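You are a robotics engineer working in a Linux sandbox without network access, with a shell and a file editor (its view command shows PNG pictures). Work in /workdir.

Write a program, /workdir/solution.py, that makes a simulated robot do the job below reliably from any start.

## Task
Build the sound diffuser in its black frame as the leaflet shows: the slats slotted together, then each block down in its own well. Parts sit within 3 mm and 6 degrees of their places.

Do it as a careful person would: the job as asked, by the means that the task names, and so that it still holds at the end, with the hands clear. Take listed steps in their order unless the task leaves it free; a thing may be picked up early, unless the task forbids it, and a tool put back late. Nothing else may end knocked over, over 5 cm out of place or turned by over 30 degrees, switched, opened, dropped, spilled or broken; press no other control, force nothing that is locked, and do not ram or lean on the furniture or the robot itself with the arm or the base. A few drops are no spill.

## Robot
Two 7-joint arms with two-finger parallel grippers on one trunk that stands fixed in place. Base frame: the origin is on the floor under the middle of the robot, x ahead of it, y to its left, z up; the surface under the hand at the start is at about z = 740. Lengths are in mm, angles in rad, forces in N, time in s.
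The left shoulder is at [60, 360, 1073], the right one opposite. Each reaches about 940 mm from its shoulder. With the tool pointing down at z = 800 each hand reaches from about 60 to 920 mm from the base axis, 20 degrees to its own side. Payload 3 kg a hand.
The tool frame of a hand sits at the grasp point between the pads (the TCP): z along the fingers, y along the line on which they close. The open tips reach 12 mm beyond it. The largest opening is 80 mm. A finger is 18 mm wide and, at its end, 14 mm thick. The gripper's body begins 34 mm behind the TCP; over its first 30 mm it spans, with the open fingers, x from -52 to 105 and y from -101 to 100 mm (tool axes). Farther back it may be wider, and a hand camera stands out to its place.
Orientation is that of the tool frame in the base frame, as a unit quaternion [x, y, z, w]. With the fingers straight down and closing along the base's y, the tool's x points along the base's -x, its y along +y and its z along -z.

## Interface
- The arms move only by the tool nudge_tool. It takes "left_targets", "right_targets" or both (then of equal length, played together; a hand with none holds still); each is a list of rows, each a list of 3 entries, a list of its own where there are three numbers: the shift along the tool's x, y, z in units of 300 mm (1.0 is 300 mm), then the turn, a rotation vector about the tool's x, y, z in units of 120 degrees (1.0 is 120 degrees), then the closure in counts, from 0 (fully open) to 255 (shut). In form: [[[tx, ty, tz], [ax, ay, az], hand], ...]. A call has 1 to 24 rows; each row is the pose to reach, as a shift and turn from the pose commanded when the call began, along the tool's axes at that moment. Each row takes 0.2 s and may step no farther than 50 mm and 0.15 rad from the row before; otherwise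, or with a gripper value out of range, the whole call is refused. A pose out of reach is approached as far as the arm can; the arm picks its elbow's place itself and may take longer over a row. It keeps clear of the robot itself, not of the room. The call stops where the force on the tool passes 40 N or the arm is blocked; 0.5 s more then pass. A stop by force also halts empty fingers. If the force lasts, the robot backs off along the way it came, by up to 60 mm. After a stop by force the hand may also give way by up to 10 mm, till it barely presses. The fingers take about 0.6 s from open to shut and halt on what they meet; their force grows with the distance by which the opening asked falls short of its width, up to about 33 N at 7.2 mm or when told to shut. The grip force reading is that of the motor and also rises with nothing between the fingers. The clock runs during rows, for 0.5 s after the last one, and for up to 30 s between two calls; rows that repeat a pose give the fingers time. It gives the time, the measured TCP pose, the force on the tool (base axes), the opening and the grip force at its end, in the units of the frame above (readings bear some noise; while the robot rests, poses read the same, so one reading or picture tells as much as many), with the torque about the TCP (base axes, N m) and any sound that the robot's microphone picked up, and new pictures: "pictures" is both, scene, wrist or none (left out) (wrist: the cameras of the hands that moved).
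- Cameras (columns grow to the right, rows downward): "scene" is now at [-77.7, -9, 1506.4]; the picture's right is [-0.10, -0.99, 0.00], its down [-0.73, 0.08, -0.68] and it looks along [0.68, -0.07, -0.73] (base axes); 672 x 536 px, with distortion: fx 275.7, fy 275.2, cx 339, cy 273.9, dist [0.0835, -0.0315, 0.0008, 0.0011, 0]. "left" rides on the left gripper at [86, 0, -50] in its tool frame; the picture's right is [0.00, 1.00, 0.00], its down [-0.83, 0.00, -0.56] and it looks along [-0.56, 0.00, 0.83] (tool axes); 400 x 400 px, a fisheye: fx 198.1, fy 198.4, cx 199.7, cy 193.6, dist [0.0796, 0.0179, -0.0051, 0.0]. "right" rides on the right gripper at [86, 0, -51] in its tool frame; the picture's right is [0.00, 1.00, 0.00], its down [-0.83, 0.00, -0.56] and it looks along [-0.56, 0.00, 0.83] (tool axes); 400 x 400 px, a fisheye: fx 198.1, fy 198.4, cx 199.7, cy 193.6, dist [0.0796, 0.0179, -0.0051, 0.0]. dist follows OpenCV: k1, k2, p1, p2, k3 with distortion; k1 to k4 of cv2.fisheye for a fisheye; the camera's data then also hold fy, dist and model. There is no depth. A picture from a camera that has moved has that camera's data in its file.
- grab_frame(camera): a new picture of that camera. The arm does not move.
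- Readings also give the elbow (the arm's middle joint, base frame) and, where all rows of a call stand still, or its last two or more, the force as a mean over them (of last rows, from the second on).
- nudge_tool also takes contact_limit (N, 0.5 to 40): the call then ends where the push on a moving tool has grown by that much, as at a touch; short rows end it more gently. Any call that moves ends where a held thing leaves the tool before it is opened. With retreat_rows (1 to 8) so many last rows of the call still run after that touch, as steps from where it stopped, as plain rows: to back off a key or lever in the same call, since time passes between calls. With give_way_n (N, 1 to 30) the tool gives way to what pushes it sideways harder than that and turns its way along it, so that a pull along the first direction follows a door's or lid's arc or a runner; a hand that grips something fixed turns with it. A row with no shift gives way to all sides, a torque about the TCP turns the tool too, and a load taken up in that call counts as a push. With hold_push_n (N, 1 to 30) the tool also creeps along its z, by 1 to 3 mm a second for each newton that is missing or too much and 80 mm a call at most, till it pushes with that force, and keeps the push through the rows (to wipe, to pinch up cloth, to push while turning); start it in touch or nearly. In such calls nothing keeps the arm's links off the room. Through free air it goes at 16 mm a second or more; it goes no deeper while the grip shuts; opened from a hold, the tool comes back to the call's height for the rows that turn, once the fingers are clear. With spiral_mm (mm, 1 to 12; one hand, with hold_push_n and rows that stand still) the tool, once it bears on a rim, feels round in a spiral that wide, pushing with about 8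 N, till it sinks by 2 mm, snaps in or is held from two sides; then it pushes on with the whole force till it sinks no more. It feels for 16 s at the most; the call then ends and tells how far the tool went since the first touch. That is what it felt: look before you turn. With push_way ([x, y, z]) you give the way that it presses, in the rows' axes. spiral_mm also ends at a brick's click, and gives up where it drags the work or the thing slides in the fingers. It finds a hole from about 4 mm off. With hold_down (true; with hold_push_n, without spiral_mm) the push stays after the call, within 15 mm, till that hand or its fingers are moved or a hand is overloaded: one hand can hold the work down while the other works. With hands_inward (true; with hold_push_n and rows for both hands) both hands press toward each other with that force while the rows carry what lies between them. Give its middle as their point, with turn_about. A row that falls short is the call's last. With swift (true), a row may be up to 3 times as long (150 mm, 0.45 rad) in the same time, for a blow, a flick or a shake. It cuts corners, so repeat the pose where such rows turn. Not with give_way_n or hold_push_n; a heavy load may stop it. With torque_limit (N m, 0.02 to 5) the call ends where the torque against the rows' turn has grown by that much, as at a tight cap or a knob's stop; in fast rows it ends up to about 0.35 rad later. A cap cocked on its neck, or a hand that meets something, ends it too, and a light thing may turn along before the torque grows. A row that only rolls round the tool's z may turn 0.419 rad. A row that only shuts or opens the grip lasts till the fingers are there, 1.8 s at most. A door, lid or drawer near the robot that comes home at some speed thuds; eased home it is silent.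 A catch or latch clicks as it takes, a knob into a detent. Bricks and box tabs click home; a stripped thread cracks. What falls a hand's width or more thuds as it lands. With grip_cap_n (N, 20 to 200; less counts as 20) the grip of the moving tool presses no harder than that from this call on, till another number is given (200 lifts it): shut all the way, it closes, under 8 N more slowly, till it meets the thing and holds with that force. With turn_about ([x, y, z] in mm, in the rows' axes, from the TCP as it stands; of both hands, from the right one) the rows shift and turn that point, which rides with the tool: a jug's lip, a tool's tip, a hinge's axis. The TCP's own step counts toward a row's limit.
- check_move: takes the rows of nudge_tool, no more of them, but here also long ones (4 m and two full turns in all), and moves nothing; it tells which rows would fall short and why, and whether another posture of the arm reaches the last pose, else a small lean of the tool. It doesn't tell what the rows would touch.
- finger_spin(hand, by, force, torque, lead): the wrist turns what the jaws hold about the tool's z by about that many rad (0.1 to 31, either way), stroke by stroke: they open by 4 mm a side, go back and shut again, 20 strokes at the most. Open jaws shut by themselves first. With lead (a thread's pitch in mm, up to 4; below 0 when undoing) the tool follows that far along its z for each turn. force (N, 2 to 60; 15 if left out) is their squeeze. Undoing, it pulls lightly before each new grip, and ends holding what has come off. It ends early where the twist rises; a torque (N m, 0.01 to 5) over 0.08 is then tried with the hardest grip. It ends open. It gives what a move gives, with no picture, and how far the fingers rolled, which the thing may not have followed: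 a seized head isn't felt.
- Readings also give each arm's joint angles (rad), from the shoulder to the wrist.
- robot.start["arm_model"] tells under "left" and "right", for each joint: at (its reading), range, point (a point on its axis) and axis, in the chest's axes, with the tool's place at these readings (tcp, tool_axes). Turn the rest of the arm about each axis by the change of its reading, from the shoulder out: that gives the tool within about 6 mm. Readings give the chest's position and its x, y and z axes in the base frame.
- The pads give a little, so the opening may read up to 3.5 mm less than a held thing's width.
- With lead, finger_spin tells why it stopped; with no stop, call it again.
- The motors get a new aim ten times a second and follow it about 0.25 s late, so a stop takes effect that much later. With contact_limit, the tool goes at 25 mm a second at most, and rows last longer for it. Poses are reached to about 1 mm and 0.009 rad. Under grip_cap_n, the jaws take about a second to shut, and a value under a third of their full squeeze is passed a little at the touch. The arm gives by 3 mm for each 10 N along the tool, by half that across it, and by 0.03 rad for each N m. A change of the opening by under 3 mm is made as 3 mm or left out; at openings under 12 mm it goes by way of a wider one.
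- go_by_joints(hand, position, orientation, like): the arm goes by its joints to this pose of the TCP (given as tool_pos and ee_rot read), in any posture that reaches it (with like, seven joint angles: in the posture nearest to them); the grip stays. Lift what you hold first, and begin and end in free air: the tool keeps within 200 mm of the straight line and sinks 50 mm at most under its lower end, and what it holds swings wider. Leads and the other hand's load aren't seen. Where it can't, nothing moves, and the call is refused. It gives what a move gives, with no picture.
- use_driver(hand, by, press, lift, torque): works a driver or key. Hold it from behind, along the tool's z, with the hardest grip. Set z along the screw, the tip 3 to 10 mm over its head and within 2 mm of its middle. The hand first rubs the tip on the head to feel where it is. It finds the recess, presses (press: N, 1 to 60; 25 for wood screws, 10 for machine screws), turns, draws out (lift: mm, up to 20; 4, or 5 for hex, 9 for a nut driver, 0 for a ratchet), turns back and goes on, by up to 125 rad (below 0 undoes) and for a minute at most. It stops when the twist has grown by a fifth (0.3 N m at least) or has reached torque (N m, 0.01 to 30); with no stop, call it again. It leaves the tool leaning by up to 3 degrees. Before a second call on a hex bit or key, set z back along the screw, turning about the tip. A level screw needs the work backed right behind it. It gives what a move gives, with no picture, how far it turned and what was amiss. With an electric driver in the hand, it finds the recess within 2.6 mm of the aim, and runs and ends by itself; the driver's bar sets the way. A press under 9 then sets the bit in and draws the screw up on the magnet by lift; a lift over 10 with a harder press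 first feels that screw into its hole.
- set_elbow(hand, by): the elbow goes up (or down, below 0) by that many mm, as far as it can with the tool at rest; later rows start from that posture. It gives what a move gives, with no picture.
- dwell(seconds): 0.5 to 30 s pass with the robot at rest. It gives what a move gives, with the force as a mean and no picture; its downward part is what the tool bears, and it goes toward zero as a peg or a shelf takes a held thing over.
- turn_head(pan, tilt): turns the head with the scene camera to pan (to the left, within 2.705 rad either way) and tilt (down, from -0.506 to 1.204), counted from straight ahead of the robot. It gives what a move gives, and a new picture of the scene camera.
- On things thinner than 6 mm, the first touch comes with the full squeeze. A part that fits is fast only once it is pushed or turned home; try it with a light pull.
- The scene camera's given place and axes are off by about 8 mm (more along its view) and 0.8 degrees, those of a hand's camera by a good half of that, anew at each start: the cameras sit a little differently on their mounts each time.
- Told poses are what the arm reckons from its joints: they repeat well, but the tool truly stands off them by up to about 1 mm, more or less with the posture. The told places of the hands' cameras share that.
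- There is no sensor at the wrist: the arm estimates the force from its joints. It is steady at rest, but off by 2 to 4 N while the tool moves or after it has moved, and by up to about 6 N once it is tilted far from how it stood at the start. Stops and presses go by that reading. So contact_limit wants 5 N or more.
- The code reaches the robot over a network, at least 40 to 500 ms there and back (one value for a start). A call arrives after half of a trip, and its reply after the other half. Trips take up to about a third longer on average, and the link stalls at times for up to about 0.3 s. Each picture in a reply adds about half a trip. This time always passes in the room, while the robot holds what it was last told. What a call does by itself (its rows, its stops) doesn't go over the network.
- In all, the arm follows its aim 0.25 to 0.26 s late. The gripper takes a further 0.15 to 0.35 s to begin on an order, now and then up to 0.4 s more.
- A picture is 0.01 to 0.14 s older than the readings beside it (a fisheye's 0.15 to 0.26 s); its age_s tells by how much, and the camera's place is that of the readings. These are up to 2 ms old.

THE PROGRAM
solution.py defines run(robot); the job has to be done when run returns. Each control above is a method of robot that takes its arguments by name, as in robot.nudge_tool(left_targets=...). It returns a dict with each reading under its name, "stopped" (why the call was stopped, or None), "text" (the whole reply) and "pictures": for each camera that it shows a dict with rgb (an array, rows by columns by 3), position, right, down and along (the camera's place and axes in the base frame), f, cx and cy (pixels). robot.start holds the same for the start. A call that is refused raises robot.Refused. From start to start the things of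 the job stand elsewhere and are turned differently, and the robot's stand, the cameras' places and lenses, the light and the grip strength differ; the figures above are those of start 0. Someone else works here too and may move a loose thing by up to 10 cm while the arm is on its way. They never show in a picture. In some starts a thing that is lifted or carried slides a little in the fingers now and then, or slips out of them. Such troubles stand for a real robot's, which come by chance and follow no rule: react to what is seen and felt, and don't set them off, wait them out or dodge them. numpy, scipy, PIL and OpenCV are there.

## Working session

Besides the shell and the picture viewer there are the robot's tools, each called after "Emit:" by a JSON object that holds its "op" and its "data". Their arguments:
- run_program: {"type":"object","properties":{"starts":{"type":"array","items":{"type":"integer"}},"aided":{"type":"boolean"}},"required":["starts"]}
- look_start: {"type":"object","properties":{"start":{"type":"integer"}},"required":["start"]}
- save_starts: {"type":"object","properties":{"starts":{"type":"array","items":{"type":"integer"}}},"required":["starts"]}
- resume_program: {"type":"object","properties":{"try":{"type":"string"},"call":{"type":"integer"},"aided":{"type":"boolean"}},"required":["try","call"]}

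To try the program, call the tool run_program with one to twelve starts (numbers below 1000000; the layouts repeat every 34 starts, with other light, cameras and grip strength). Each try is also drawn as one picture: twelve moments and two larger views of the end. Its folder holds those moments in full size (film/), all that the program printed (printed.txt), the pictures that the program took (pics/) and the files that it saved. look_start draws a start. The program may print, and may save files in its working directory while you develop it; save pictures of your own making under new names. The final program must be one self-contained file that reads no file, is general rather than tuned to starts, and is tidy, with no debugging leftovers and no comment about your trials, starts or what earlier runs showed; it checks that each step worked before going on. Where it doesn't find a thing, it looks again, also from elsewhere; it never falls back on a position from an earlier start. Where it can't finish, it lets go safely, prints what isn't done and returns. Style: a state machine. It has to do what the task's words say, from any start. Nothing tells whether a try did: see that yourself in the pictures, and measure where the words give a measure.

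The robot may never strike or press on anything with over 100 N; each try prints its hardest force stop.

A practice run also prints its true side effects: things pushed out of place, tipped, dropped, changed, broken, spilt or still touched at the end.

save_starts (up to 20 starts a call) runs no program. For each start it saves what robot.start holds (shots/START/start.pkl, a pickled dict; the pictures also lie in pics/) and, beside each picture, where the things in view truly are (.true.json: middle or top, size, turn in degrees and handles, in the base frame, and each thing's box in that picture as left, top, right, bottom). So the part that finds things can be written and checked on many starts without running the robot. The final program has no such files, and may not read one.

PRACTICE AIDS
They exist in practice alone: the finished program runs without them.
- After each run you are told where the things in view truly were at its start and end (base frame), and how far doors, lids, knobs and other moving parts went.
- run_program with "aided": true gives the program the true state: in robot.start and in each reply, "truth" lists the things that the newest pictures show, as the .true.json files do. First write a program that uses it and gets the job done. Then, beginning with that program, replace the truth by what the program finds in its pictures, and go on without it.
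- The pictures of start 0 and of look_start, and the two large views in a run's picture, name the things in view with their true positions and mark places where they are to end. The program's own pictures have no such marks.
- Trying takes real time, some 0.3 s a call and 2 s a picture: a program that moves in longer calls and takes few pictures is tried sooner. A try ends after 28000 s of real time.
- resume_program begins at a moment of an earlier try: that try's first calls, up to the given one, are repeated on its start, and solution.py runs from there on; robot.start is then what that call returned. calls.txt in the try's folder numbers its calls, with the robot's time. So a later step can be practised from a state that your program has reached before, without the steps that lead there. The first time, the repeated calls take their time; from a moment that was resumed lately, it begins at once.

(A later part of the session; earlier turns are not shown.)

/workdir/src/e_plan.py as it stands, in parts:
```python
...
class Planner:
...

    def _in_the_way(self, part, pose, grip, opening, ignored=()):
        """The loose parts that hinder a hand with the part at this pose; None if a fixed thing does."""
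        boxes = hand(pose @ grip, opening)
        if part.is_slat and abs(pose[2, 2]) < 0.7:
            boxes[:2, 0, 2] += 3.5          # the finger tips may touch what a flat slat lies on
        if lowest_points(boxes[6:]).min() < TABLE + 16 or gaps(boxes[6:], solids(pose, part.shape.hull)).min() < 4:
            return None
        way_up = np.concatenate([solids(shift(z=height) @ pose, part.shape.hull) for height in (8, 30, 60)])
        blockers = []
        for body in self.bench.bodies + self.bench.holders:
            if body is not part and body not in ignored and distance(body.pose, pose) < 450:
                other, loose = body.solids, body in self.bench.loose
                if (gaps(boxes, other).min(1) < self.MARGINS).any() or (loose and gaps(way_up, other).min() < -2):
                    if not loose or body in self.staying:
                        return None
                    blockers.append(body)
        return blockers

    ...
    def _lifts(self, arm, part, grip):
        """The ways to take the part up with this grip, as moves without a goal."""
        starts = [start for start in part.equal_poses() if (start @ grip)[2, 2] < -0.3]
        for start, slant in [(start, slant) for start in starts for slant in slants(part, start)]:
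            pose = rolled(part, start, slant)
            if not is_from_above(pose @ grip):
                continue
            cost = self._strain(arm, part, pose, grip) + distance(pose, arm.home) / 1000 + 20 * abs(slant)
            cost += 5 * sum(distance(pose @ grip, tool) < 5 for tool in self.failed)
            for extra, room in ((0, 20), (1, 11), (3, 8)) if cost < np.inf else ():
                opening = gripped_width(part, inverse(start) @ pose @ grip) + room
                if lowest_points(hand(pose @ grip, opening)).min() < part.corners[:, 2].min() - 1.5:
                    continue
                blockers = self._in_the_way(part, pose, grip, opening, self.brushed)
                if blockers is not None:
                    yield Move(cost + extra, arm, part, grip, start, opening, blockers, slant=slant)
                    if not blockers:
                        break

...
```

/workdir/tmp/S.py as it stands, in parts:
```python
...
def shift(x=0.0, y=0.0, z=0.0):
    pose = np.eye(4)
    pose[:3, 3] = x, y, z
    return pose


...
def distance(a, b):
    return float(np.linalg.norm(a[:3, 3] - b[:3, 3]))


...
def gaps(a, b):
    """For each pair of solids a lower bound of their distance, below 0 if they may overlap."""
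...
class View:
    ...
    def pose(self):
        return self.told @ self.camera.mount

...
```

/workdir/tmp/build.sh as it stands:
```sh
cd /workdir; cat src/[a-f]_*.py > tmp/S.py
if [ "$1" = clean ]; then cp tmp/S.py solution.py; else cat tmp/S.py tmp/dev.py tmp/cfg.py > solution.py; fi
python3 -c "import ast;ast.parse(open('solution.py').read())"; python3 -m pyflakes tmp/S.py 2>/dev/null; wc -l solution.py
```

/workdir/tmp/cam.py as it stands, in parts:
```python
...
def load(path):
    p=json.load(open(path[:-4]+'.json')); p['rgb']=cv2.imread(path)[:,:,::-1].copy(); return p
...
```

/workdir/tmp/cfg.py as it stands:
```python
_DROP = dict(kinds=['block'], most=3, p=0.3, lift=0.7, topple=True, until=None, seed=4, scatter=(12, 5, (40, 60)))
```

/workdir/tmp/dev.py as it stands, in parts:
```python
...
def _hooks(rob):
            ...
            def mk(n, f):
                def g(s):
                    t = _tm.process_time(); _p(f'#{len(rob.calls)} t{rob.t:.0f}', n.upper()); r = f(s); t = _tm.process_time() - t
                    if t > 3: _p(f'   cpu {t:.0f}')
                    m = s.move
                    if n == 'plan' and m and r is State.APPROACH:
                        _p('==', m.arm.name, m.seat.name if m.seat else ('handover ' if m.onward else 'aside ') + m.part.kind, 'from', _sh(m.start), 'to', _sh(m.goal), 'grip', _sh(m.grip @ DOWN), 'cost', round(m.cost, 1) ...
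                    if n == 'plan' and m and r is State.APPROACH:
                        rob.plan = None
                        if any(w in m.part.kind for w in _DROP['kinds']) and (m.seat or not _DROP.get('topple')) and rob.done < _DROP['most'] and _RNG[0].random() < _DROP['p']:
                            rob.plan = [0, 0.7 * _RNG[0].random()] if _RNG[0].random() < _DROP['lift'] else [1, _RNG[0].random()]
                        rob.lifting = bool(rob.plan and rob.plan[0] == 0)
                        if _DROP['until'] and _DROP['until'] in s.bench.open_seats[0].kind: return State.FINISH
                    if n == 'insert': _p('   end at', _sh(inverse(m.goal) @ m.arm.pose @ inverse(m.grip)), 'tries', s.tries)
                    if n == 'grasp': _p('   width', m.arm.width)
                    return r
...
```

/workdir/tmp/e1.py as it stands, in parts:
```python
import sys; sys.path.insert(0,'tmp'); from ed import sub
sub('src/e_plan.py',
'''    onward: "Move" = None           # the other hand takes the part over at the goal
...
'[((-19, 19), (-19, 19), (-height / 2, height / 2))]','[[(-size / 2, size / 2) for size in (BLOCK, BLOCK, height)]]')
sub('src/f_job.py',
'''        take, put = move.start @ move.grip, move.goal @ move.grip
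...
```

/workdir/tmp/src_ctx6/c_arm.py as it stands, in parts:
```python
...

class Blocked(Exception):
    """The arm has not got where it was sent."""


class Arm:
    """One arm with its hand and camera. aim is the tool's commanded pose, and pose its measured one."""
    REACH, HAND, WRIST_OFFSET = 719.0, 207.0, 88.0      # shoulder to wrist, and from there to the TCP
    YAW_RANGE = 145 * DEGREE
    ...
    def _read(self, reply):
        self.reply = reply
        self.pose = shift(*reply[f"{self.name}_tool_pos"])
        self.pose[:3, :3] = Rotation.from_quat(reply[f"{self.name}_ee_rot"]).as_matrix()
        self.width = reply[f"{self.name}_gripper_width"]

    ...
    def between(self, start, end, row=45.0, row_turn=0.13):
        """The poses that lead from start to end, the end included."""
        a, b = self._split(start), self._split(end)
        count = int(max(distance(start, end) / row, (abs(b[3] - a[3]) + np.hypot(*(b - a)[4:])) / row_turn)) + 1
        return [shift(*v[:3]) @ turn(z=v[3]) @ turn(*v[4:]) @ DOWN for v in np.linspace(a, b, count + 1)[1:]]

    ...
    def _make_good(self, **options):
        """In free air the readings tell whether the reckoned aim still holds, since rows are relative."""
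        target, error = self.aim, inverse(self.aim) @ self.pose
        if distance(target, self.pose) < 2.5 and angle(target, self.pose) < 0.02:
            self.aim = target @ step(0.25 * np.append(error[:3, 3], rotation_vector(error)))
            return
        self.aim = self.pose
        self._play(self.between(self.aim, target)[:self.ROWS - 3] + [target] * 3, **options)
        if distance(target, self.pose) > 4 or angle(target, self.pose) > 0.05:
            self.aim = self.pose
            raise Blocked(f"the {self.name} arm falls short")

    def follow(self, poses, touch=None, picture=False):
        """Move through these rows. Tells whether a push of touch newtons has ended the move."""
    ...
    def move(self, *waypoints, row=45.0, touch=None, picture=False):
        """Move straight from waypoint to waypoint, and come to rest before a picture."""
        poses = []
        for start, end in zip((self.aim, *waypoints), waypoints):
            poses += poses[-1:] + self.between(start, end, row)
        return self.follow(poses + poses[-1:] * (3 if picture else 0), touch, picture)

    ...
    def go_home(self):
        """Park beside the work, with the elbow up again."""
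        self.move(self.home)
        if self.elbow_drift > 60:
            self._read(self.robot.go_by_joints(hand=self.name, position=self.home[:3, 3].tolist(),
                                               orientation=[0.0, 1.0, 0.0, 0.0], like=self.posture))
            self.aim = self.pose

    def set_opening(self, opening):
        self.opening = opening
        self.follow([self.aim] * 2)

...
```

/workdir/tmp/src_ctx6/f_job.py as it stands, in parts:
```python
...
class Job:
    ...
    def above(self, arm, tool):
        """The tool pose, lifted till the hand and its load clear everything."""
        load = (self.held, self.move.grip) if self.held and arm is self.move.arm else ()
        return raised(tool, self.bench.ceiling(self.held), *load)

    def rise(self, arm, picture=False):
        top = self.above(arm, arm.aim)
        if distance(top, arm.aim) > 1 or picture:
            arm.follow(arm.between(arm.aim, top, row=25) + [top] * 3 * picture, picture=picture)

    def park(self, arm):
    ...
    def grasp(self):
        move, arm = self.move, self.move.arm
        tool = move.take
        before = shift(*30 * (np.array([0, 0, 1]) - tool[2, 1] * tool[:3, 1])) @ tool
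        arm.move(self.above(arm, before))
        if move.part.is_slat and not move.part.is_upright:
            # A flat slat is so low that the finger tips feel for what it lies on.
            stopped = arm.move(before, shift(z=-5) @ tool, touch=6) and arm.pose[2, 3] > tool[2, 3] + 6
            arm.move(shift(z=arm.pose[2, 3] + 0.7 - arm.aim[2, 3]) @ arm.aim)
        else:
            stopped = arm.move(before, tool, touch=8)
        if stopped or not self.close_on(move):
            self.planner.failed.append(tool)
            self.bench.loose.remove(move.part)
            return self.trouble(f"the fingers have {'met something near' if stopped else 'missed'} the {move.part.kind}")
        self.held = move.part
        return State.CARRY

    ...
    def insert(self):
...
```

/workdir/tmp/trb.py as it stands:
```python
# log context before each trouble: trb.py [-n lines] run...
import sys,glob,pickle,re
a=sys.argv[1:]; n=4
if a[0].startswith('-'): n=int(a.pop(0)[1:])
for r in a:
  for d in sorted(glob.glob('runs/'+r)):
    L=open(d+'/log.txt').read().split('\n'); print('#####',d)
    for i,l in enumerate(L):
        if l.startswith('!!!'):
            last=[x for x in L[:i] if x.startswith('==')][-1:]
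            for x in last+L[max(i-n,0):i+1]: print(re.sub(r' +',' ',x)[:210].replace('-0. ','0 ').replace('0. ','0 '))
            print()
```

Emit:
{"op": "run_program", "data": {"starts": [62,65,66,67]}}

```text
start 62: the program ran to its end; ended at 1425 s after 516 calls; force stops 0; side effects: none; picture: runs/018_start62/film.png
truly, at the start (base frame, mm): long slat middle [684.0, 305.0, 758.0], turned -90.0 degrees; long slat middle [720.0, 305.0, 758.0], turned -90.0 degrees; short slat middle [540.0, 305.0, 758.0], turned -90.0 degrees; short slat middle [576.0, 305.0, 758.0], turned -90.0 degrees; short slat middle [612.0, 305.0, 758.0], turned -90.0 degrees; short slat middle [648.0, 305.0, 758.0], turned -90.0 degrees; white wooden block middle [555.0, -325.0, 766.0], turned -90.0 degrees; white wooden block middle [418.0, -175.0, 762.0], turned -171.0 degrees; white wooden block middle [488.0, -165.0, 762.0], turned 112.0 degrees; white wooden block middle [625.0, -325.0, 766.0], turned -90.0 degrees; orange wooden block middle [625.0, -255.0, 776.0], turned -90.0 degrees; orange wooden block middle [625.0, -185.0, 776.0], turned -90.0 degrees; orange wooden block middle [695.0, -325.0, 776.0], turned -90.0 degrees; orange wooden block middle [695.0, -255.0, 776.0], turned -90.0 degrees; green wooden block middle [695.0, -185.0, 786.0], turned -90.0 degrees; green wooden block middle [765.0, -325.0, 786.0], turned -90.0 degrees
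truly, at the end (base frame, mm): long slat middle [632.0, 10.0, 772.0], turned -90.0 degrees; long slat middle [588.0, 10.0, 772.0], turned -90.0 degrees; short slat middle [610.0, 78.0, 772.0], turned 0.0 degrees; short slat middle [610.0, 33.0, 772.0], turned -180.0 degrees; short slat middle [610.0, -12.0, 772.0], turned 0.0 degrees; short slat middle [610.0, -57.0, 772.0], turned 180.0 degrees; white wooden block middle [655.0, 55.0, 780.0], turned -90.0 degrees; white wooden block middle [610.0, -81.0, 780.0], turned -180.0 degrees; white wooden block middle [565.0, 10.0, 780.0], turned -180.0 degrees; white wooden block middle [565.0, 99.0, 780.0], turned -90.0 degrees; orange wooden block middle [655.0, -35.0, 790.0], turned -91.0 degrees; orange wooden block middle [610.0, 100.0, 790.0], turned -90.0 degrees; orange wooden block middle [565.0, 55.0, 790.0], turned -90.0 degrees; orange wooden block middle [565.0, -80.0, 790.0], turned -90.0 degrees; green wooden block middle [655.0, 101.0, 800.0], turned -90.0 degrees; green wooden block middle [610.0, -34.0, 800.0], turned -90.0 degrees
Trouble: the part has slipped from the fingers.
Trouble: the part has slipped from the fingers.
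Trouble: something is in the way of the white block.
Trouble: the part has slipped from the fingers.
The diffuser is built.

start 65: the program ran to its end; ended at 1297 s after 562 calls; force stops 0; side effects: none; picture: runs/018_start65/film.png
truly, at the start (base frame, mm): long slat middle [684.0, 355.0, 758.0], turned -90.0 degrees; long slat middle [720.0, 355.0, 758.0], turned -90.0 degrees; short slat middle [540.0, 355.0, 758.0], turned -90.0 degrees; short slat middle [576.0, 355.0, 758.0], turned -90.0 degrees; short slat middle [612.0, 355.0, 758.0], turned -90.0 degrees; short slat middle [648.0, 355.0, 758.0], turned -90.0 degrees; white wooden block middle [546.0, -293.0, 766.0], turned -92.0 degrees; white wooden block middle [549.0, -194.0, 766.0], turned -120.0 degrees; white wooden block middle [405.0, -81.0, 762.0], turned -103.0 degrees; white wooden block middle [616.0, -295.0, 766.0], turned -92.0 degrees; orange wooden block middle [618.0, -225.0, 776.0], turned -92.0 degrees; orange wooden block middle [620.0, -155.0, 776.0], turned -92.0 degrees; orange wooden block middle [686.0, -297.0, 776.0], turned -92.0 degrees; orange wooden block middle [688.0, -227.0, 776.0], turned -92.0 degrees; green wooden block middle [690.0, -157.0, 786.0], turned -92.0 degrees; green wooden block middle [756.0, -299.0, 786.0], turned -92.0 degrees
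truly, at the end (base frame, mm): long slat middle [633.0, 60.0, 772.0], turned -90.0 degrees; long slat middle [588.0, 60.0, 772.0], turned -90.0 degrees; short slat middle [610.0, 128.0, 772.0], turned 0.0 degrees; short slat middle [610.0, 82.0, 772.0], turned 0.0 degrees; short slat middle [610.0, 38.0, 772.0], turned 0.0 degrees; short slat middle [610.0, -7.0, 772.0], turned -180.0 degrees; white wooden block middle [654.0, 106.0, 780.0], turned -90.0 degrees; white wooden block middle [611.0, -30.0, 780.0], turned -90.0 degrees; white wooden block middle [566.0, 150.0, 780.0], turned -90.0 degrees; white wooden block middle [566.0, 60.0, 780.0], turned -90.0 degrees; orange wooden block middle [656.0, 16.0, 790.0], turned -90.0 degrees; orange wooden block middle [610.0, 150.0, 790.0], turned -90.0 degrees; orange wooden block middle [566.0, 106.0, 790.0], turned -90.0 degrees; orange wooden block middle [565.0, -30.0, 790.0], turned -89.0 degrees; green wooden block middle [656.0, 150.0, 800.0], turned -89.0 degrees; green wooden block middle [656.0, -29.0, 800.0], turned -180.0 degrees
Trouble: the part has turned between the fingers.
Trouble: the part has turned between the fingers.
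Trouble: the part has slipped from the fingers.
Trouble: the fingers have met something near the green block.
Trouble: the fingers have met something near the green block.
The diffuser is built.

start 66: the program ran to its end; ended at 1245 s after 522 calls; force stops 0; side effects: none; picture: runs/018_start66/film.png
truly, at the start (base frame, mm): long slat middle [684.0, 305.0, 758.0], turned -90.0 degrees; long slat middle [720.0, 305.0, 758.0], turned -90.0 degrees; short slat middle [540.0, 305.0, 758.0], turned -90.0 degrees; short slat middle [576.0, 305.0, 758.0], turned -90.0 degrees; short slat middle [612.0, 305.0, 758.0], turned -90.0 degrees; short slat middle [648.0, 305.0, 758.0], turned -90.0 degrees; white wooden block middle [555.0, -344.0, 766.0], turned -90.0 degrees; white wooden block middle [555.0, -274.0, 766.0], turned -90.0 degrees; white wooden block middle [433.0, -169.0, 762.0], turned -4.0 degrees; white wooden block middle [625.0, -345.0, 766.0], turned -90.0 degrees; orange wooden block middle [625.0, -275.0, 776.0], turned -90.0 degrees; orange wooden block middle [625.0, -205.0, 776.0], turned -90.0 degrees; orange wooden block middle [695.0, -345.0, 776.0], turned -90.0 degrees; orange wooden block middle [695.0, -275.0, 776.0], turned -90.0 degrees; green wooden block middle [695.0, -205.0, 786.0], turned -90.0 degrees; green wooden block middle [765.0, -345.0, 786.0], turned -90.0 degrees
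truly, at the end (base frame, mm): long slat middle [632.0, 10.0, 772.0], turned -90.0 degrees; long slat middle [587.0, 10.0, 772.0], turned -90.0 degrees; short slat middle [610.0, 77.0, 772.0], turned 0.0 degrees; short slat middle [610.0, 32.0, 772.0], turned 180.0 degrees; short slat middle [610.0, -12.0, 772.0], turned 0.0 degrees; short slat middle [610.0, -58.0, 772.0], turned 180.0 degrees; white wooden block middle [654.0, 56.0, 780.0], turned -90.0 degrees; white wooden block middle [611.0, -80.0, 780.0], turned -90.0 degrees; white wooden block middle [564.0, 11.0, 780.0], turned 180.0 degrees; white wooden block middle [565.0, 99.0, 780.0], turned -90.0 degrees; orange wooden block middle [655.0, -35.0, 790.0], turned -90.0 degrees; orange wooden block middle [610.0, 100.0, 790.0], turned -90.0 degrees; orange wooden block middle [566.0, 54.0, 790.0], turned -90.0 degrees; orange wooden block middle [565.0, -80.0, 790.0], turned -90.0 degrees; green wooden block middle [655.0, 100.0, 800.0], turned -90.0 degrees; green wooden block middle [655.0, -80.0, 800.0], turned -90.0 degrees
Trouble: the part has slipped from the fingers.
Trouble: the part has slipped from the fingers.
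Trouble: the part has slipped from the fingers.
Trouble: the part has slipped from the fingers.
The diffuser is built.

start 67: the program ran to its end; ended at 764 s after 323 calls; force stops 0; side effects: none; picture: runs/018_start67/film.png
truly, at the start (base frame, mm): long slat middle [684.0, 305.0, 758.0], turned -90.0 degrees; long slat middle [720.0, 305.0, 758.0], turned -90.0 degrees; short slat middle [540.0, 305.0, 758.0], turned -90.0 degrees; short slat middle [576.0, 305.0, 758.0], turned -90.0 degrees; short slat middle [612.0, 305.0, 758.0], turned -90.0 degrees; short slat middle [648.0, 305.0, 758.0], turned -90.0 degrees; white wooden block middle [566.0, -338.0, 766.0], turned -89.0 degrees; white wooden block middle [482.0, -123.0, 762.0], turned -2.0 degrees; white wooden block middle [554.0, -260.0, 766.0], turned 104.0 degrees; white wooden block middle [636.0, -337.0, 766.0], turned -89.0 degrees; orange wooden block middle [635.0, -267.0, 776.0], turned -89.0 degrees; orange wooden block middle [634.0, -197.0, 776.0], turned -89.0 degrees; orange wooden block middle [706.0, -337.0, 776.0], turned -89.0 degrees; orange wooden block middle [705.0, -267.0, 776.0], turned -89.0 degrees; green wooden block middle [704.0, -197.0, 786.0], turned -89.0 degrees; green wooden block middle [776.0, -336.0, 786.0], turned -89.0 degrees
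truly, at the end (base frame, mm): long slat middle [633.0, 10.0, 772.0], turned -90.0 degrees; long slat middle [588.0, 10.0, 772.0], turned -90.0 degrees; short slat middle [610.0, 77.0, 772.0], turned 0.0 degrees; short slat middle [610.0, 33.0, 772.0], turned 0.0 degrees; short slat middle [610.0, -12.0, 772.0], turned 0.0 degrees; short slat middle [610.0, -57.0, 772.0], turned 0.0 degrees; white wooden block middle [655.0, 55.0, 780.0], turned -90.0 degrees; white wooden block middle [566.0, 11.0, 780.0], turned 180.0 degrees; white wooden block middle [610.0, -79.0, 780.0], turned 90.0 degrees; white wooden block middle [566.0, 99.0, 780.0], turned -90.0 degrees; orange wooden block middle [655.0, -34.0, 790.0], turned -90.0 degrees; orange wooden block middle [639.0, -200.0, 763.0], turned -80.0 degrees; orange wooden block middle [692.0, -331.0, 763.0], turned -100.0 degrees; orange wooden block middle [705.0, -267.0, 776.0], turned -89.0 degrees; green wooden block middle [704.0, -197.0, 786.0], turned -89.0 degrees; green wooden block middle [776.0, -336.0, 786.0], turned -89.0 degrees
Trouble: the part has slipped from the fingers.
Trouble: the part has slipped from the fingers.
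Trouble: the part has turned between the fingers.
Trouble: the right arm falls short.
Trouble: the right arm falls short.
Trouble: the right arm falls short.
Trouble: the right arm falls short.
Trouble: the right arm falls short.
Trouble: the right arm falls short.
Trouble: the right arm falls short.
Trouble: the right arm falls short.
Trouble: the right arm falls short.
Trouble: the right arm falls short.
Trouble: the right arm falls short.
Trouble: the right arm falls short.
Trouble: the right arm falls short.
The right hand is not parked: the right arm falls short.
Not done: orange block, row 2, column 1; orange block, row 3, column 2; orange block, row 3, column 5; green block, row 1, column 1; green block, row 1, column 5; green block, row 2, column 4; brown block, row 1, column 3; brown block, row 2, column 2; brown block, row 3, column 4.
```

```bash
cd /workdir; python3 tmp/brief.py runs/018_start6[2567] | grep -v "^#[0-9]* . [a-z]* [a-z]* .*end\[.*e\.[0-9]*$" | cut -c1-230 | uniq -f2
```

```text
runs/018_start62
 f.92 SURVEY f.8 miss{short slat: 1} J0.72+short slat [540.1 305. 757.2][ 0.1 0. 89.9] 0.72
#21 L aside brn l-0 y0: e.93 g.90 e.93
#174 R white r 3 c 1 l-0 y0: e.84 DROP [481.3, -156.9, 865.3] 
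   #180 !!! TROUBLE the part has slipped from the fingers SURVEY f.83 miss{white: 1} J0.53- SURVEY f.86 miss{white: 1} J0.78+white block [ 493.4 -195.4 765.6][-33.3 0.2 66.5] 0.78
#213 R white r 3 c 1 l-0 y180: e.91 DROP [566.5, 99.9, 912.8] 
   #218 !!! TROUBLE the part has slipped from the fingers SURVEY f.74 miss{white: 1} J0.94+white block [590.6 55. 804.1][118.5 90. -94.3] 0.94
#236 R white r 3 c 1 l-0 y90: e.88 g.74 f.83 
   #245 !!! TROUBLE something is in the way of the white block g.80 SURVEY f.82 miss{}
#282 R aside white l-40 y180 o6: e.89 g.69 e.58
#391 R green r 1 c 5 l-0 y90: e.88 DROP [771.5, -332.0, 864.6] 
   #396 !!! TROUBLE the part has slipped from the fingers SURVEY f.81 miss{green: 1} J0.91+green block [ 766.9 -380.2 766.5][-3.9 76.2 84.3] 0.91
#429 R aside green l-35 y90: e.92 g.90 e.91
runs/018_start65
 f.92 f.31 SURVEY f.74 miss{}
#19 L aside brn l-0 y0: e.93 g.89 e.93
#236 R orange r 3 c 2 l-0 y0: e.92 DROP [692.3, -296.0, 865.1] 
   #241 !!! TROUBLE the part has turned between the fingers g.89 SURVEY f.79 miss{}
#276 R aside green l-0 y0: e.92 g.88 e.92
#288 R orange r 3 c 5 l-0 y0: e.92 DROP [691.3, -237.7, 864.8] 
   #293 !!! TROUBLE the part has turned between the fingers g.75 SURVEY f.75 miss{}
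#346 R green r 1 c 5 l-0 y90: e.89 DROP [766.5, -290.3, 873.6] 
   #353 !!! TROUBLE the part has slipped from the fingers SURVEY f.74 miss{green: 2} J0.94+green block [ 755.9 -167.6 760.8][-138.5 89.1 -46. ] 0.96 J0.9+green block [ 770.4 -325.8 767.7][-169.8 81.9 -84.1] 0.90 chk chk chk chk ch
#372 R aside green l-35 y0: e.91 g.90 e.92
#420 R aside green l-45 y0: e.91 
   #423 !!! TROUBLE the fingers have met something near the green block SURVEY f.72 miss{green: 1} J0.9+green block [ 756.4 -168.2 761.1][-77.5 89.9 15.1] 0.90
#439 R aside green l-45 y0: e.92 
   #442 !!! TROUBLE the fingers have met something near the green block SURVEY f.72 miss{green: 1} J0.92+green block [ 756.4 -168.1 761.1][-74.6 90. 18.1] 0.92 chk chk chk chk chk chk chk chk chk chk chk chk chk chk chk
#457 R aside green l-45 y0 o6: e.92 g.90 e.92
runs/018_start66
 f.92 f.29 SURVEY f.66 miss{}
#20 L aside brn l-0 y180: e.81 g.69 e.8
#174 R white r 3 c 1 l-0 y180: e.59 DROP [430.9, -160.6, 865.3] 
   #179 !!! TROUBLE the part has slipped from the fingers SURVEY f.78 miss{white: 1} J0.85+white block [ 441.2 -159.3 757.4][-57.7 88.6 -56.8] 0.86
#197 R white r 3 c 1 l-0 y0: e.88 DROP [588.1, -84.7, 911.7] 
   #202 !!! TROUBLE the part has slipped from the fingers SURVEY f.86 miss{white: 1} J0.23- J0.5- SURVEY f.84 miss{white: 1} J0.6+white block [ 623.6 -144.4 765.5][-41.4 0.6 13.1] 0.81
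#255 R aside white l-45 y0: e.84 g.75 e.86
#268 R white r 3 c 3 l-0 y0: e.88 DROP [384.0, -138.9, 865.1] 
   #273 !!! TROUBLE the part has slipped from the fingers SURVEY f.7 miss{white: 1} J0.82+white block [ 385.8 -137.6 757.3][-57.1 88.1 -35.2] 0.83
#291 R aside white l-45 y0: e.89 g.76 e.81
#367 R aside green l-0 y0: e.91 g.90 e.92
#379 R orange r 3 c 5 l-0 y0: e.92 
   #384 !!! TROUBLE the part has slipped from the fingers SURVEY f.69 miss{orange: 1} J0.88+orange block [ 695.6 -268.9 774.4][-0. -0.1 0.2] 0.88
runs/018_start67
 f.92 f.32 SURVEY f.76 miss{}
#19 L aside brn l-0 y180: e.73 g.79 e.81
#178 R white r 3 c 1 l-0 y0: e.87 DROP [490.9, -113.0, 865.5] 
   #183 !!! TROUBLE the part has slipped from the fingers SURVEY f.8 miss{white: 1} J0.92+white block [ 479.5 -113.7 756.8][-84. 90. -67.4] 0.92
#215 R aside white l-45 y180 o6: e.89 g.74 e.41
#261 R orange r 2 c 1 l-0 y0: e.92 DROP [636.7, -200.3, 865.6] 
   #266 !!! TROUBLE the part has slipped from the fingers SURVEY f.77 miss{orange: 1} J0.77+orange block [ 639. -199.6 761.1][-82.6 90. -72.2] 0.77
#283 R orange r 2 c 1 l-0 y0: e.92 DROP [696.2, -329.5, 864.8] 
   #288 !!! TROUBLE the part has turned between the fingers 
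   #290 !!! TROUBLE the right arm falls short 
   #315 !!! TROUBLE the right arm falls short
```

```bash
cd /workdir && cat tmp/calls.py; python3 tmp/calls.py 018_start67 284 294 | cut -c1-330; python3 - <<'E'
import pickle
st,c=pickle.load(open('runs/018_start67/calls.pkl','rb'))
for i in (283,284,286,288,289): print(i,c[i][2]['right_joint angles'],c[i][2]['right_elbow'])
print(c[289][2]['text'][:700])
print(st['arm_model']['right']['range'])
E
```

```text
# calls.py run first last : short text of calls (1-based)
import sys,pickle,glob,numpy as np,re
np.set_printoptions(suppress=True,precision=1,linewidth=200)
d=glob.glob('runs/'+sys.argv[1])[0]; st,C=pickle.load(open(d+'/calls.pkl','rb'))
for i in range(int(sys.argv[2]),int(sys.argv[3])+1):
    n,k,o=C[i-1]; h='left' if 'left_targets' in k or k.get('hand')=='left' else 'right'; r=k.get(h+'_targets')
    a=f"{len(r)} rows to {np.array(r[-1][0])*300}{np.array(r[-1][1])*120} g{r[-1][2]} lim{k.get('contact_limit')}" if r else ''
    if isinstance(o,str) or n=='check_move': print(i,n,h,a,o if isinstance(o,str) else o['text'][:400]); continue
    print(i,n,h,a,'->',o[h+'_tool_pos'],'F',o[h+'_contact_force'],'T',o[h+'_torque'],'w',o[h+'_gripper_width'],'J',np.array(o[h+'_joint angles']).round(2).tolist(),'|',o['stopped'],'|',' '.join(l for l in o['text'].split('\n') if not re.match(r'(left|right)_|time_s|chest|head',l))[:260])
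284 check_move right 7 rows to [-290.2   28.3   89.3][-0.1 -0.  90.1] g0 limNone every row is in reach
285 nudge_tool right 16 rows to [147. -67.  29.][ 0.  -0.  89.8] g70 limNone -> [705.8, -336.2, 880.5] F [-0.2, 1.6, -0.1] T [-0.14, -0.27, 0.15] w 58.0 J [0.07, 0.53, -0.04, 1.84, 0.03, 0.78, 0.01] | None | right joints allow a turn about the tool's z of: [2.618, -4.189]
286 nudge_tool right 1 rows to [-0.6  0.3 -0.1][ 0.  -0.1 -0.1] g70 limNone -> [706.9, -336.3, 880.7] F [-0.6, 1.1, -0.2] T [-0.13, -0.32, 0.08] w 58.0 J [0.07, 0.53, -0.04, 1.83, 0.03, 0.78, 0.01] | None | right joints allow a turn about the tool's z of: [2.618, -4.189]
287 nudge_tool right 4 rows to [ 0.1  0.  76.6][0. 0. 0.] g70 lim8 -> [706.6, -336.1, 804.2] F [0.3, 0.0, 1.5] T [-0.15, 0.06, 0.18] w 58.0 J [0.06, 0.68, -0.03, 1.82, 0.03, 0.65, 0.01] | None | right joints allow a turn about the tool's z of: [2.618, -4.189]
288 nudge_tool right 2 rows to [0. 0. 0.][0. 0. 0.] g255 limNone -> [706.6, -336.1, 804.2] F [-0.2, -0.1, 1.7] T [-0.11, 0.02, 0.16] w 37.7 J [0.06, 0.68, -0.03, 1.82, 0.03, 0.65, 0.01] | None | right joints allow a turn about the tool's z of: [2.618, -4.189]
289 nudge_tool right 6 rows to [  -0.2   -0.  -127.7][ 0. -0.  0.] g255 limNone -> [696.2, -329.5, 864.8] F [0.9, 2.0, 0.3] T [-0.28, -0.24, 0.3] w 37.7 J [-0.01, 1.31, 0.01, 0.49, 0.16, 2.13, 0.22] | the held thing left the tool | right joints allow a turn about the tool's z of: [1.92, -4.014]
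290 nudge_tool right 6 rows to [0. 0. 0.][0. 0. 0.] g255 limNone -> [696.3, -329.5, 864.8] F [0.9, 2.0, 0.3] T [-0.28, -0.24, 0.3] w 37.7 J [-0.01, 1.31, 0.01, 0.49, 0.16, 2.13, 0.22] | None | right joints allow a turn about the tool's z of: [1.92, -4.014]
291 nudge_tool right 3 rows to [ 44.3   0.1 -43.1][ 0. -0.  0.] g255 limNone -> [693.9, -330.0, 926.3] F [1.7, 1.7, -1.0] T [-0.12, 0.1, 0.17] w 37.7 J [-0.02, 1.24, 0.04, 0.45, 0.14, 2.23, 0.25] | None | right joints allow a turn about the tool's z of: [0.0, 0.0]
292 nudge_tool right 11 rows to [157.3 -42.9 153.9][  4.6 -45.6 -10.7] g255 limNone -> [687.7, -330.0, 927.9] F [1.8, -1.1, -2.3] T [-0.12, 0.03, 0.07] w 37.7 J [-0.0, 1.42, -0.11, 0.12, 0.28, 2.37, 0.25] | None | right hand out of reach, approached as far as the arm can: row 1 (row 1: joint 4 at its end (1 is at the shoulder); 
293 nudge_tool right 11 rows to [155.  -39.6 145.5][  4.1 -44.1 -10.5] g255 limNone -> [687.7, -330.0, 927.7] F [2.0, -1.1, -2.2] T [-0.12, 0.04, 0.07] w 37.7 J [-0.0, 1.42, -0.11, 0.12, 0.28, 2.37, 0.25] | None | right hand out of reach, approached as far as the arm can: row 1 (row 1: joint 4 at its end (1 is at the shoulder); 
294 nudge_tool right 11 rows to [155.2 -39.6 145.3][  4.1 -44.1 -10.5] g255 limNone -> [687.7, -330.0, 927.8] F [1.9, -1.2, -2.3] T [-0.11, 0.03, 0.06] w 37.7 J [-0.0, 1.42, -0.11, 0.12, 0.28, 2.37, 0.25] | None | right hand out of reach, approached as far as the arm can: row 1 (row 1: joint 4 at its end (1 is at the shoulder); Traceback (most recent call last):
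  File "<stdin>", line 3, in <module>
KeyError: 'right_joint angles'
```

```bash
cd /workdir && python3 tmp/trb.py -3 018_start65 | tail -14; python3 tmp/calls.py 018_start65 421 424 | cut -c1-330; grep -A1 "   check" runs/018_start65/log.txt | grep check | cut -c1-260 | sort | uniq -c | sort -rn | head -5
```

```text
!!! TROUBLE the part has slipped from the fingers

== right aside green block from [ 755.9 -167.6 760.8][ 41.5 89.1 -46. ] to [ 430.4 -238.8 782.5][0 0 0.] grip [ 0 0 35.3][ 0 -45. 0.] cost 5.8 open 58 slant 0
 examine green block 0.91 moved [-0.2 -0.2 0 ][-0.4 0 0 ]
#423 t977 GRASP
 touch 8 STOP short of end [0.2 0.9 4.9] F [-2.7, 1.4, 0.2] T [-0.06, -0.14, -0.06]
!!! TROUBLE the fingers have met something near the green block

== right aside green block from [ 756.4 -168.2 761.1][102.5 89.9 15.1] to [ 430.1 -238.6 782.5][0 0 0.] grip [ 0 0 43.3][ 0 -45. 0.] cost 6.1 open 58 slant 0
 examine green block 0.92 moved [0 -1.1 -0.5][0 0 0.]
#442 t1048 GRASP
 touch 8 STOP short of end [0.6 0.5 5.2] F [-3.2, 0.9, 1.4] T [0.01, -0.12, -0.02]
!!! TROUBLE the fingers have met something near the green block

421 check_move right 10 rows to [210.3 212.   57.9][ 27.3 -26.1  87.1] g101 limNone every row is in reach
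422 nudge_tool right 22 rows to [128.1 -73.5  -4.9][-35.9  16.9 126.3] g70 limNone -> [731.0, -156.5, 883.9] F [-0.2, 0.4, -0.2] T [-0.11, -0.03, -0.01] w 58.0 J [0.35, 0.97, -0.3, 1.07, 0.66, 1.56, 0.67] | None | right joints allow a turn about the tool's z of: [1.396, -4.538]
423 nudge_tool right 11 rows to [-42.4 -18.2 -27.3][-29.5  10.9  37.1] g70 limNone -> [757.8, -203.4, 884.8] F [-1.6, 1.7, -2.4] T [-0.16, 0.05, -0.11] w 58.0 J [0.29, 0.79, -0.3, 1.48, 1.11, 1.2, 0.99] | None | right joints allow a turn about the tool's z of: [1.047, -4.712]
424 nudge_tool right 1 rows to [ 0.  -0.3  0.2][ 0.2 -0.  -0.3] g70 limNone -> [756.5, -202.4, 884.4] F [-1.5, 1.6, -1.1] T [-0.11, 0.14, 0.14] w 58.0 J [0.29, 0.79, -0.3, 1.49, 1.11, 1.2, 0.97] | None | right joints allow a turn about the tool's z of: [1.047, -4.712]
     10    check right hand would fall short: row 2, 3 (row 2: the arm is stretched; short by 3.0 mm and 0.14 rad; another posture of the arm reaches the last pose)
      8    check right hand would fall short: row 3, 4, 5 (row 3: the arm is stretched; short by 8.0 mm and 0.524 rad; another posture of the arm reaches the last pose)
      4    check right hand would fall short: row 3, 4 (row 3: the arm is stretched; short by 5.0 mm and 0.384 rad; another posture of the arm reaches the last pose)
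      3    check right hand would fall short: row 3, 4 (row 3: the arm is stretched; short by 6.0 mm and 0.367 rad; another posture of the arm reaches the last pose)
      2    check right hand would fall short: row 3, 4, 5 (row 3: the arm is stretched; short by 5.0 mm and 0.384 rad; another posture of the arm reaches the last pose)
```

```bash
cd /workdir && python3 - <<'E'
import sys; sys.path.insert(0,'tmp'); from ed import sub
sub('src/c_arm.py',
'''class Blocked(Exception):
    """The arm has not got where it was sent."""
''','''class Blocked(Exception):
    """The arm has not got where it was sent."""


class OutOfReach(Blocked):
    """Its own joints have kept it from getting there."""
''',
'''raise Blocked(f"the {self.name} arm falls short")''','''raise OutOfReach(f"the {self.name} arm falls short")''',
'''        if self.elbow_drift > 60:
            self._read(self.robot.go_by_joints(hand=self.name, position=self.home[:3, 3].tolist(),
                                               orientation=[0.0, 1.0, 0.0, 0.0], like=self.posture))
            self.aim = self.pose
''','''        if self.elbow_drift > 60:
            self.go_home_by_joints()

    def go_home_by_joints(self):
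        self._read(self.robot.go_by_joints(hand=self.name, position=self.home[:3, 3].tolist(),
                                           orientation=[0.0, 1.0, 0.0, 0.0], like=self.posture))
        self.aim = self.pose
''')
sub('src/f_job.py',
'''        top = self.above(arm, arm.aim)
        if distance(top, arm.aim) > 1 or picture:
            arm.follow(arm.between(arm.aim, top, row=25) + [top] * 3 * picture, picture=picture)
''','''        """Lift the hand clear. An arm that is stretched to its end on the way draws in."""
        top = self.above(arm, arm.aim)
        try:
            if distance(top, arm.aim) > 1 or picture:
                arm.follow(arm.between(arm.aim, top, row=25) + [top] * 3 * picture, picture=picture)
        except OutOfReach:
            arm.go_home_by_joints()
''',
'''        if move.part.is_slat and not move.part.is_upright:
            # A flat slat is so low that the finger tips feel for what it lies on.
            stopped = arm.move(before, shift(z=-5) @ tool, touch=6) and arm.pose[2, 3] > tool[2, 3] + 6
            arm.move(shift(z=arm.pose[2, 3] + 0.7 - arm.aim[2, 3]) @ arm.aim)
        else:
            stopped = arm.move(before, tool, touch=8)
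        if stopped or''','''        # A flat slat is so low that the finger tips feel for what it lies on.
        deeper = 5 if move.part.is_slat and not move.part.is_upright else 0
        if arm.move(before, shift(z=-deeper) @ tool, touch=7):
            arm.move(shift(z=arm.pose[2, 3] + 0.7 - arm.aim[2, 3]) @ arm.aim)
        stopped = arm.pose[2, 3] > tool[2, 3] + 7
        if stopped or''')
sub('src/e_plan.py',
'''    def _in_the_way(self, part, pose, grip, opening, ignored=()):
        """The loose parts that hinder a hand with the part at this pose; None if a fixed thing does."""
''','''    def _in_the_way(self, part, pose, grip, opening, ignored=(), room=3.0):
        """The loose parts that hinder a hand with the part at this pose; None if a fixed thing does.

        On its way up or down, the part itself keeps that much room from the loose ones.
        """
''',
'''gaps(way_up, other).min() < -2)''','''gaps(way_up, other).min() < room)''',
'''self._in_the_way(part, pose, grip, opening, self.brushed)''','''self._in_the_way(part, pose, grip, opening, self.brushed, room=-2.0)''')
sub('tmp/dev.py',"and (m.seat or not _DROP.get('topple')) and","and (m.seat or not _DROP.get('topple')) and (m.start[0, 3] < 690 or not _DROP.get('topple') or _RNG[0].random() < 0.4) and")
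E
grep -n "go_by_joints" -A3 src/c_arm.py | head; echo "_DROP = dict(kinds=['block'], most=3, p=0.3, lift=0.45, topple=True, until=None, seed=5, scatter=(12, 5, (40, 60)))" > tmp/cfg.py && sh tmp/build.sh; sed -n '/def _due/,/def __getattr__/p' tmp/dev.py | head -8
```

```text
151:        self._read(self.robot.go_by_joints(hand=self.name, position=self.home[:3, 3].tolist(),
152-                                           orientation=[0.0, 1.0, 0.0, 0.0], like=self.posture))
153-        self.aim = self.pose
154-
1856 solution.py
    def _due(s, k):
        j = s.job
        if not (s.plan and j.held and 'contact_limit' not in k and j.move.arm.name + '_targets' in k): return False
        rows = k[j.move.arm.name + '_targets']
        if rows[0][2] < 250 or np.linalg.norm(rows[-1][0]) < 0.05: return False
        s.plan[0] -= 1
        return s.plan[0] < 0
    def _drop(s, k):
```

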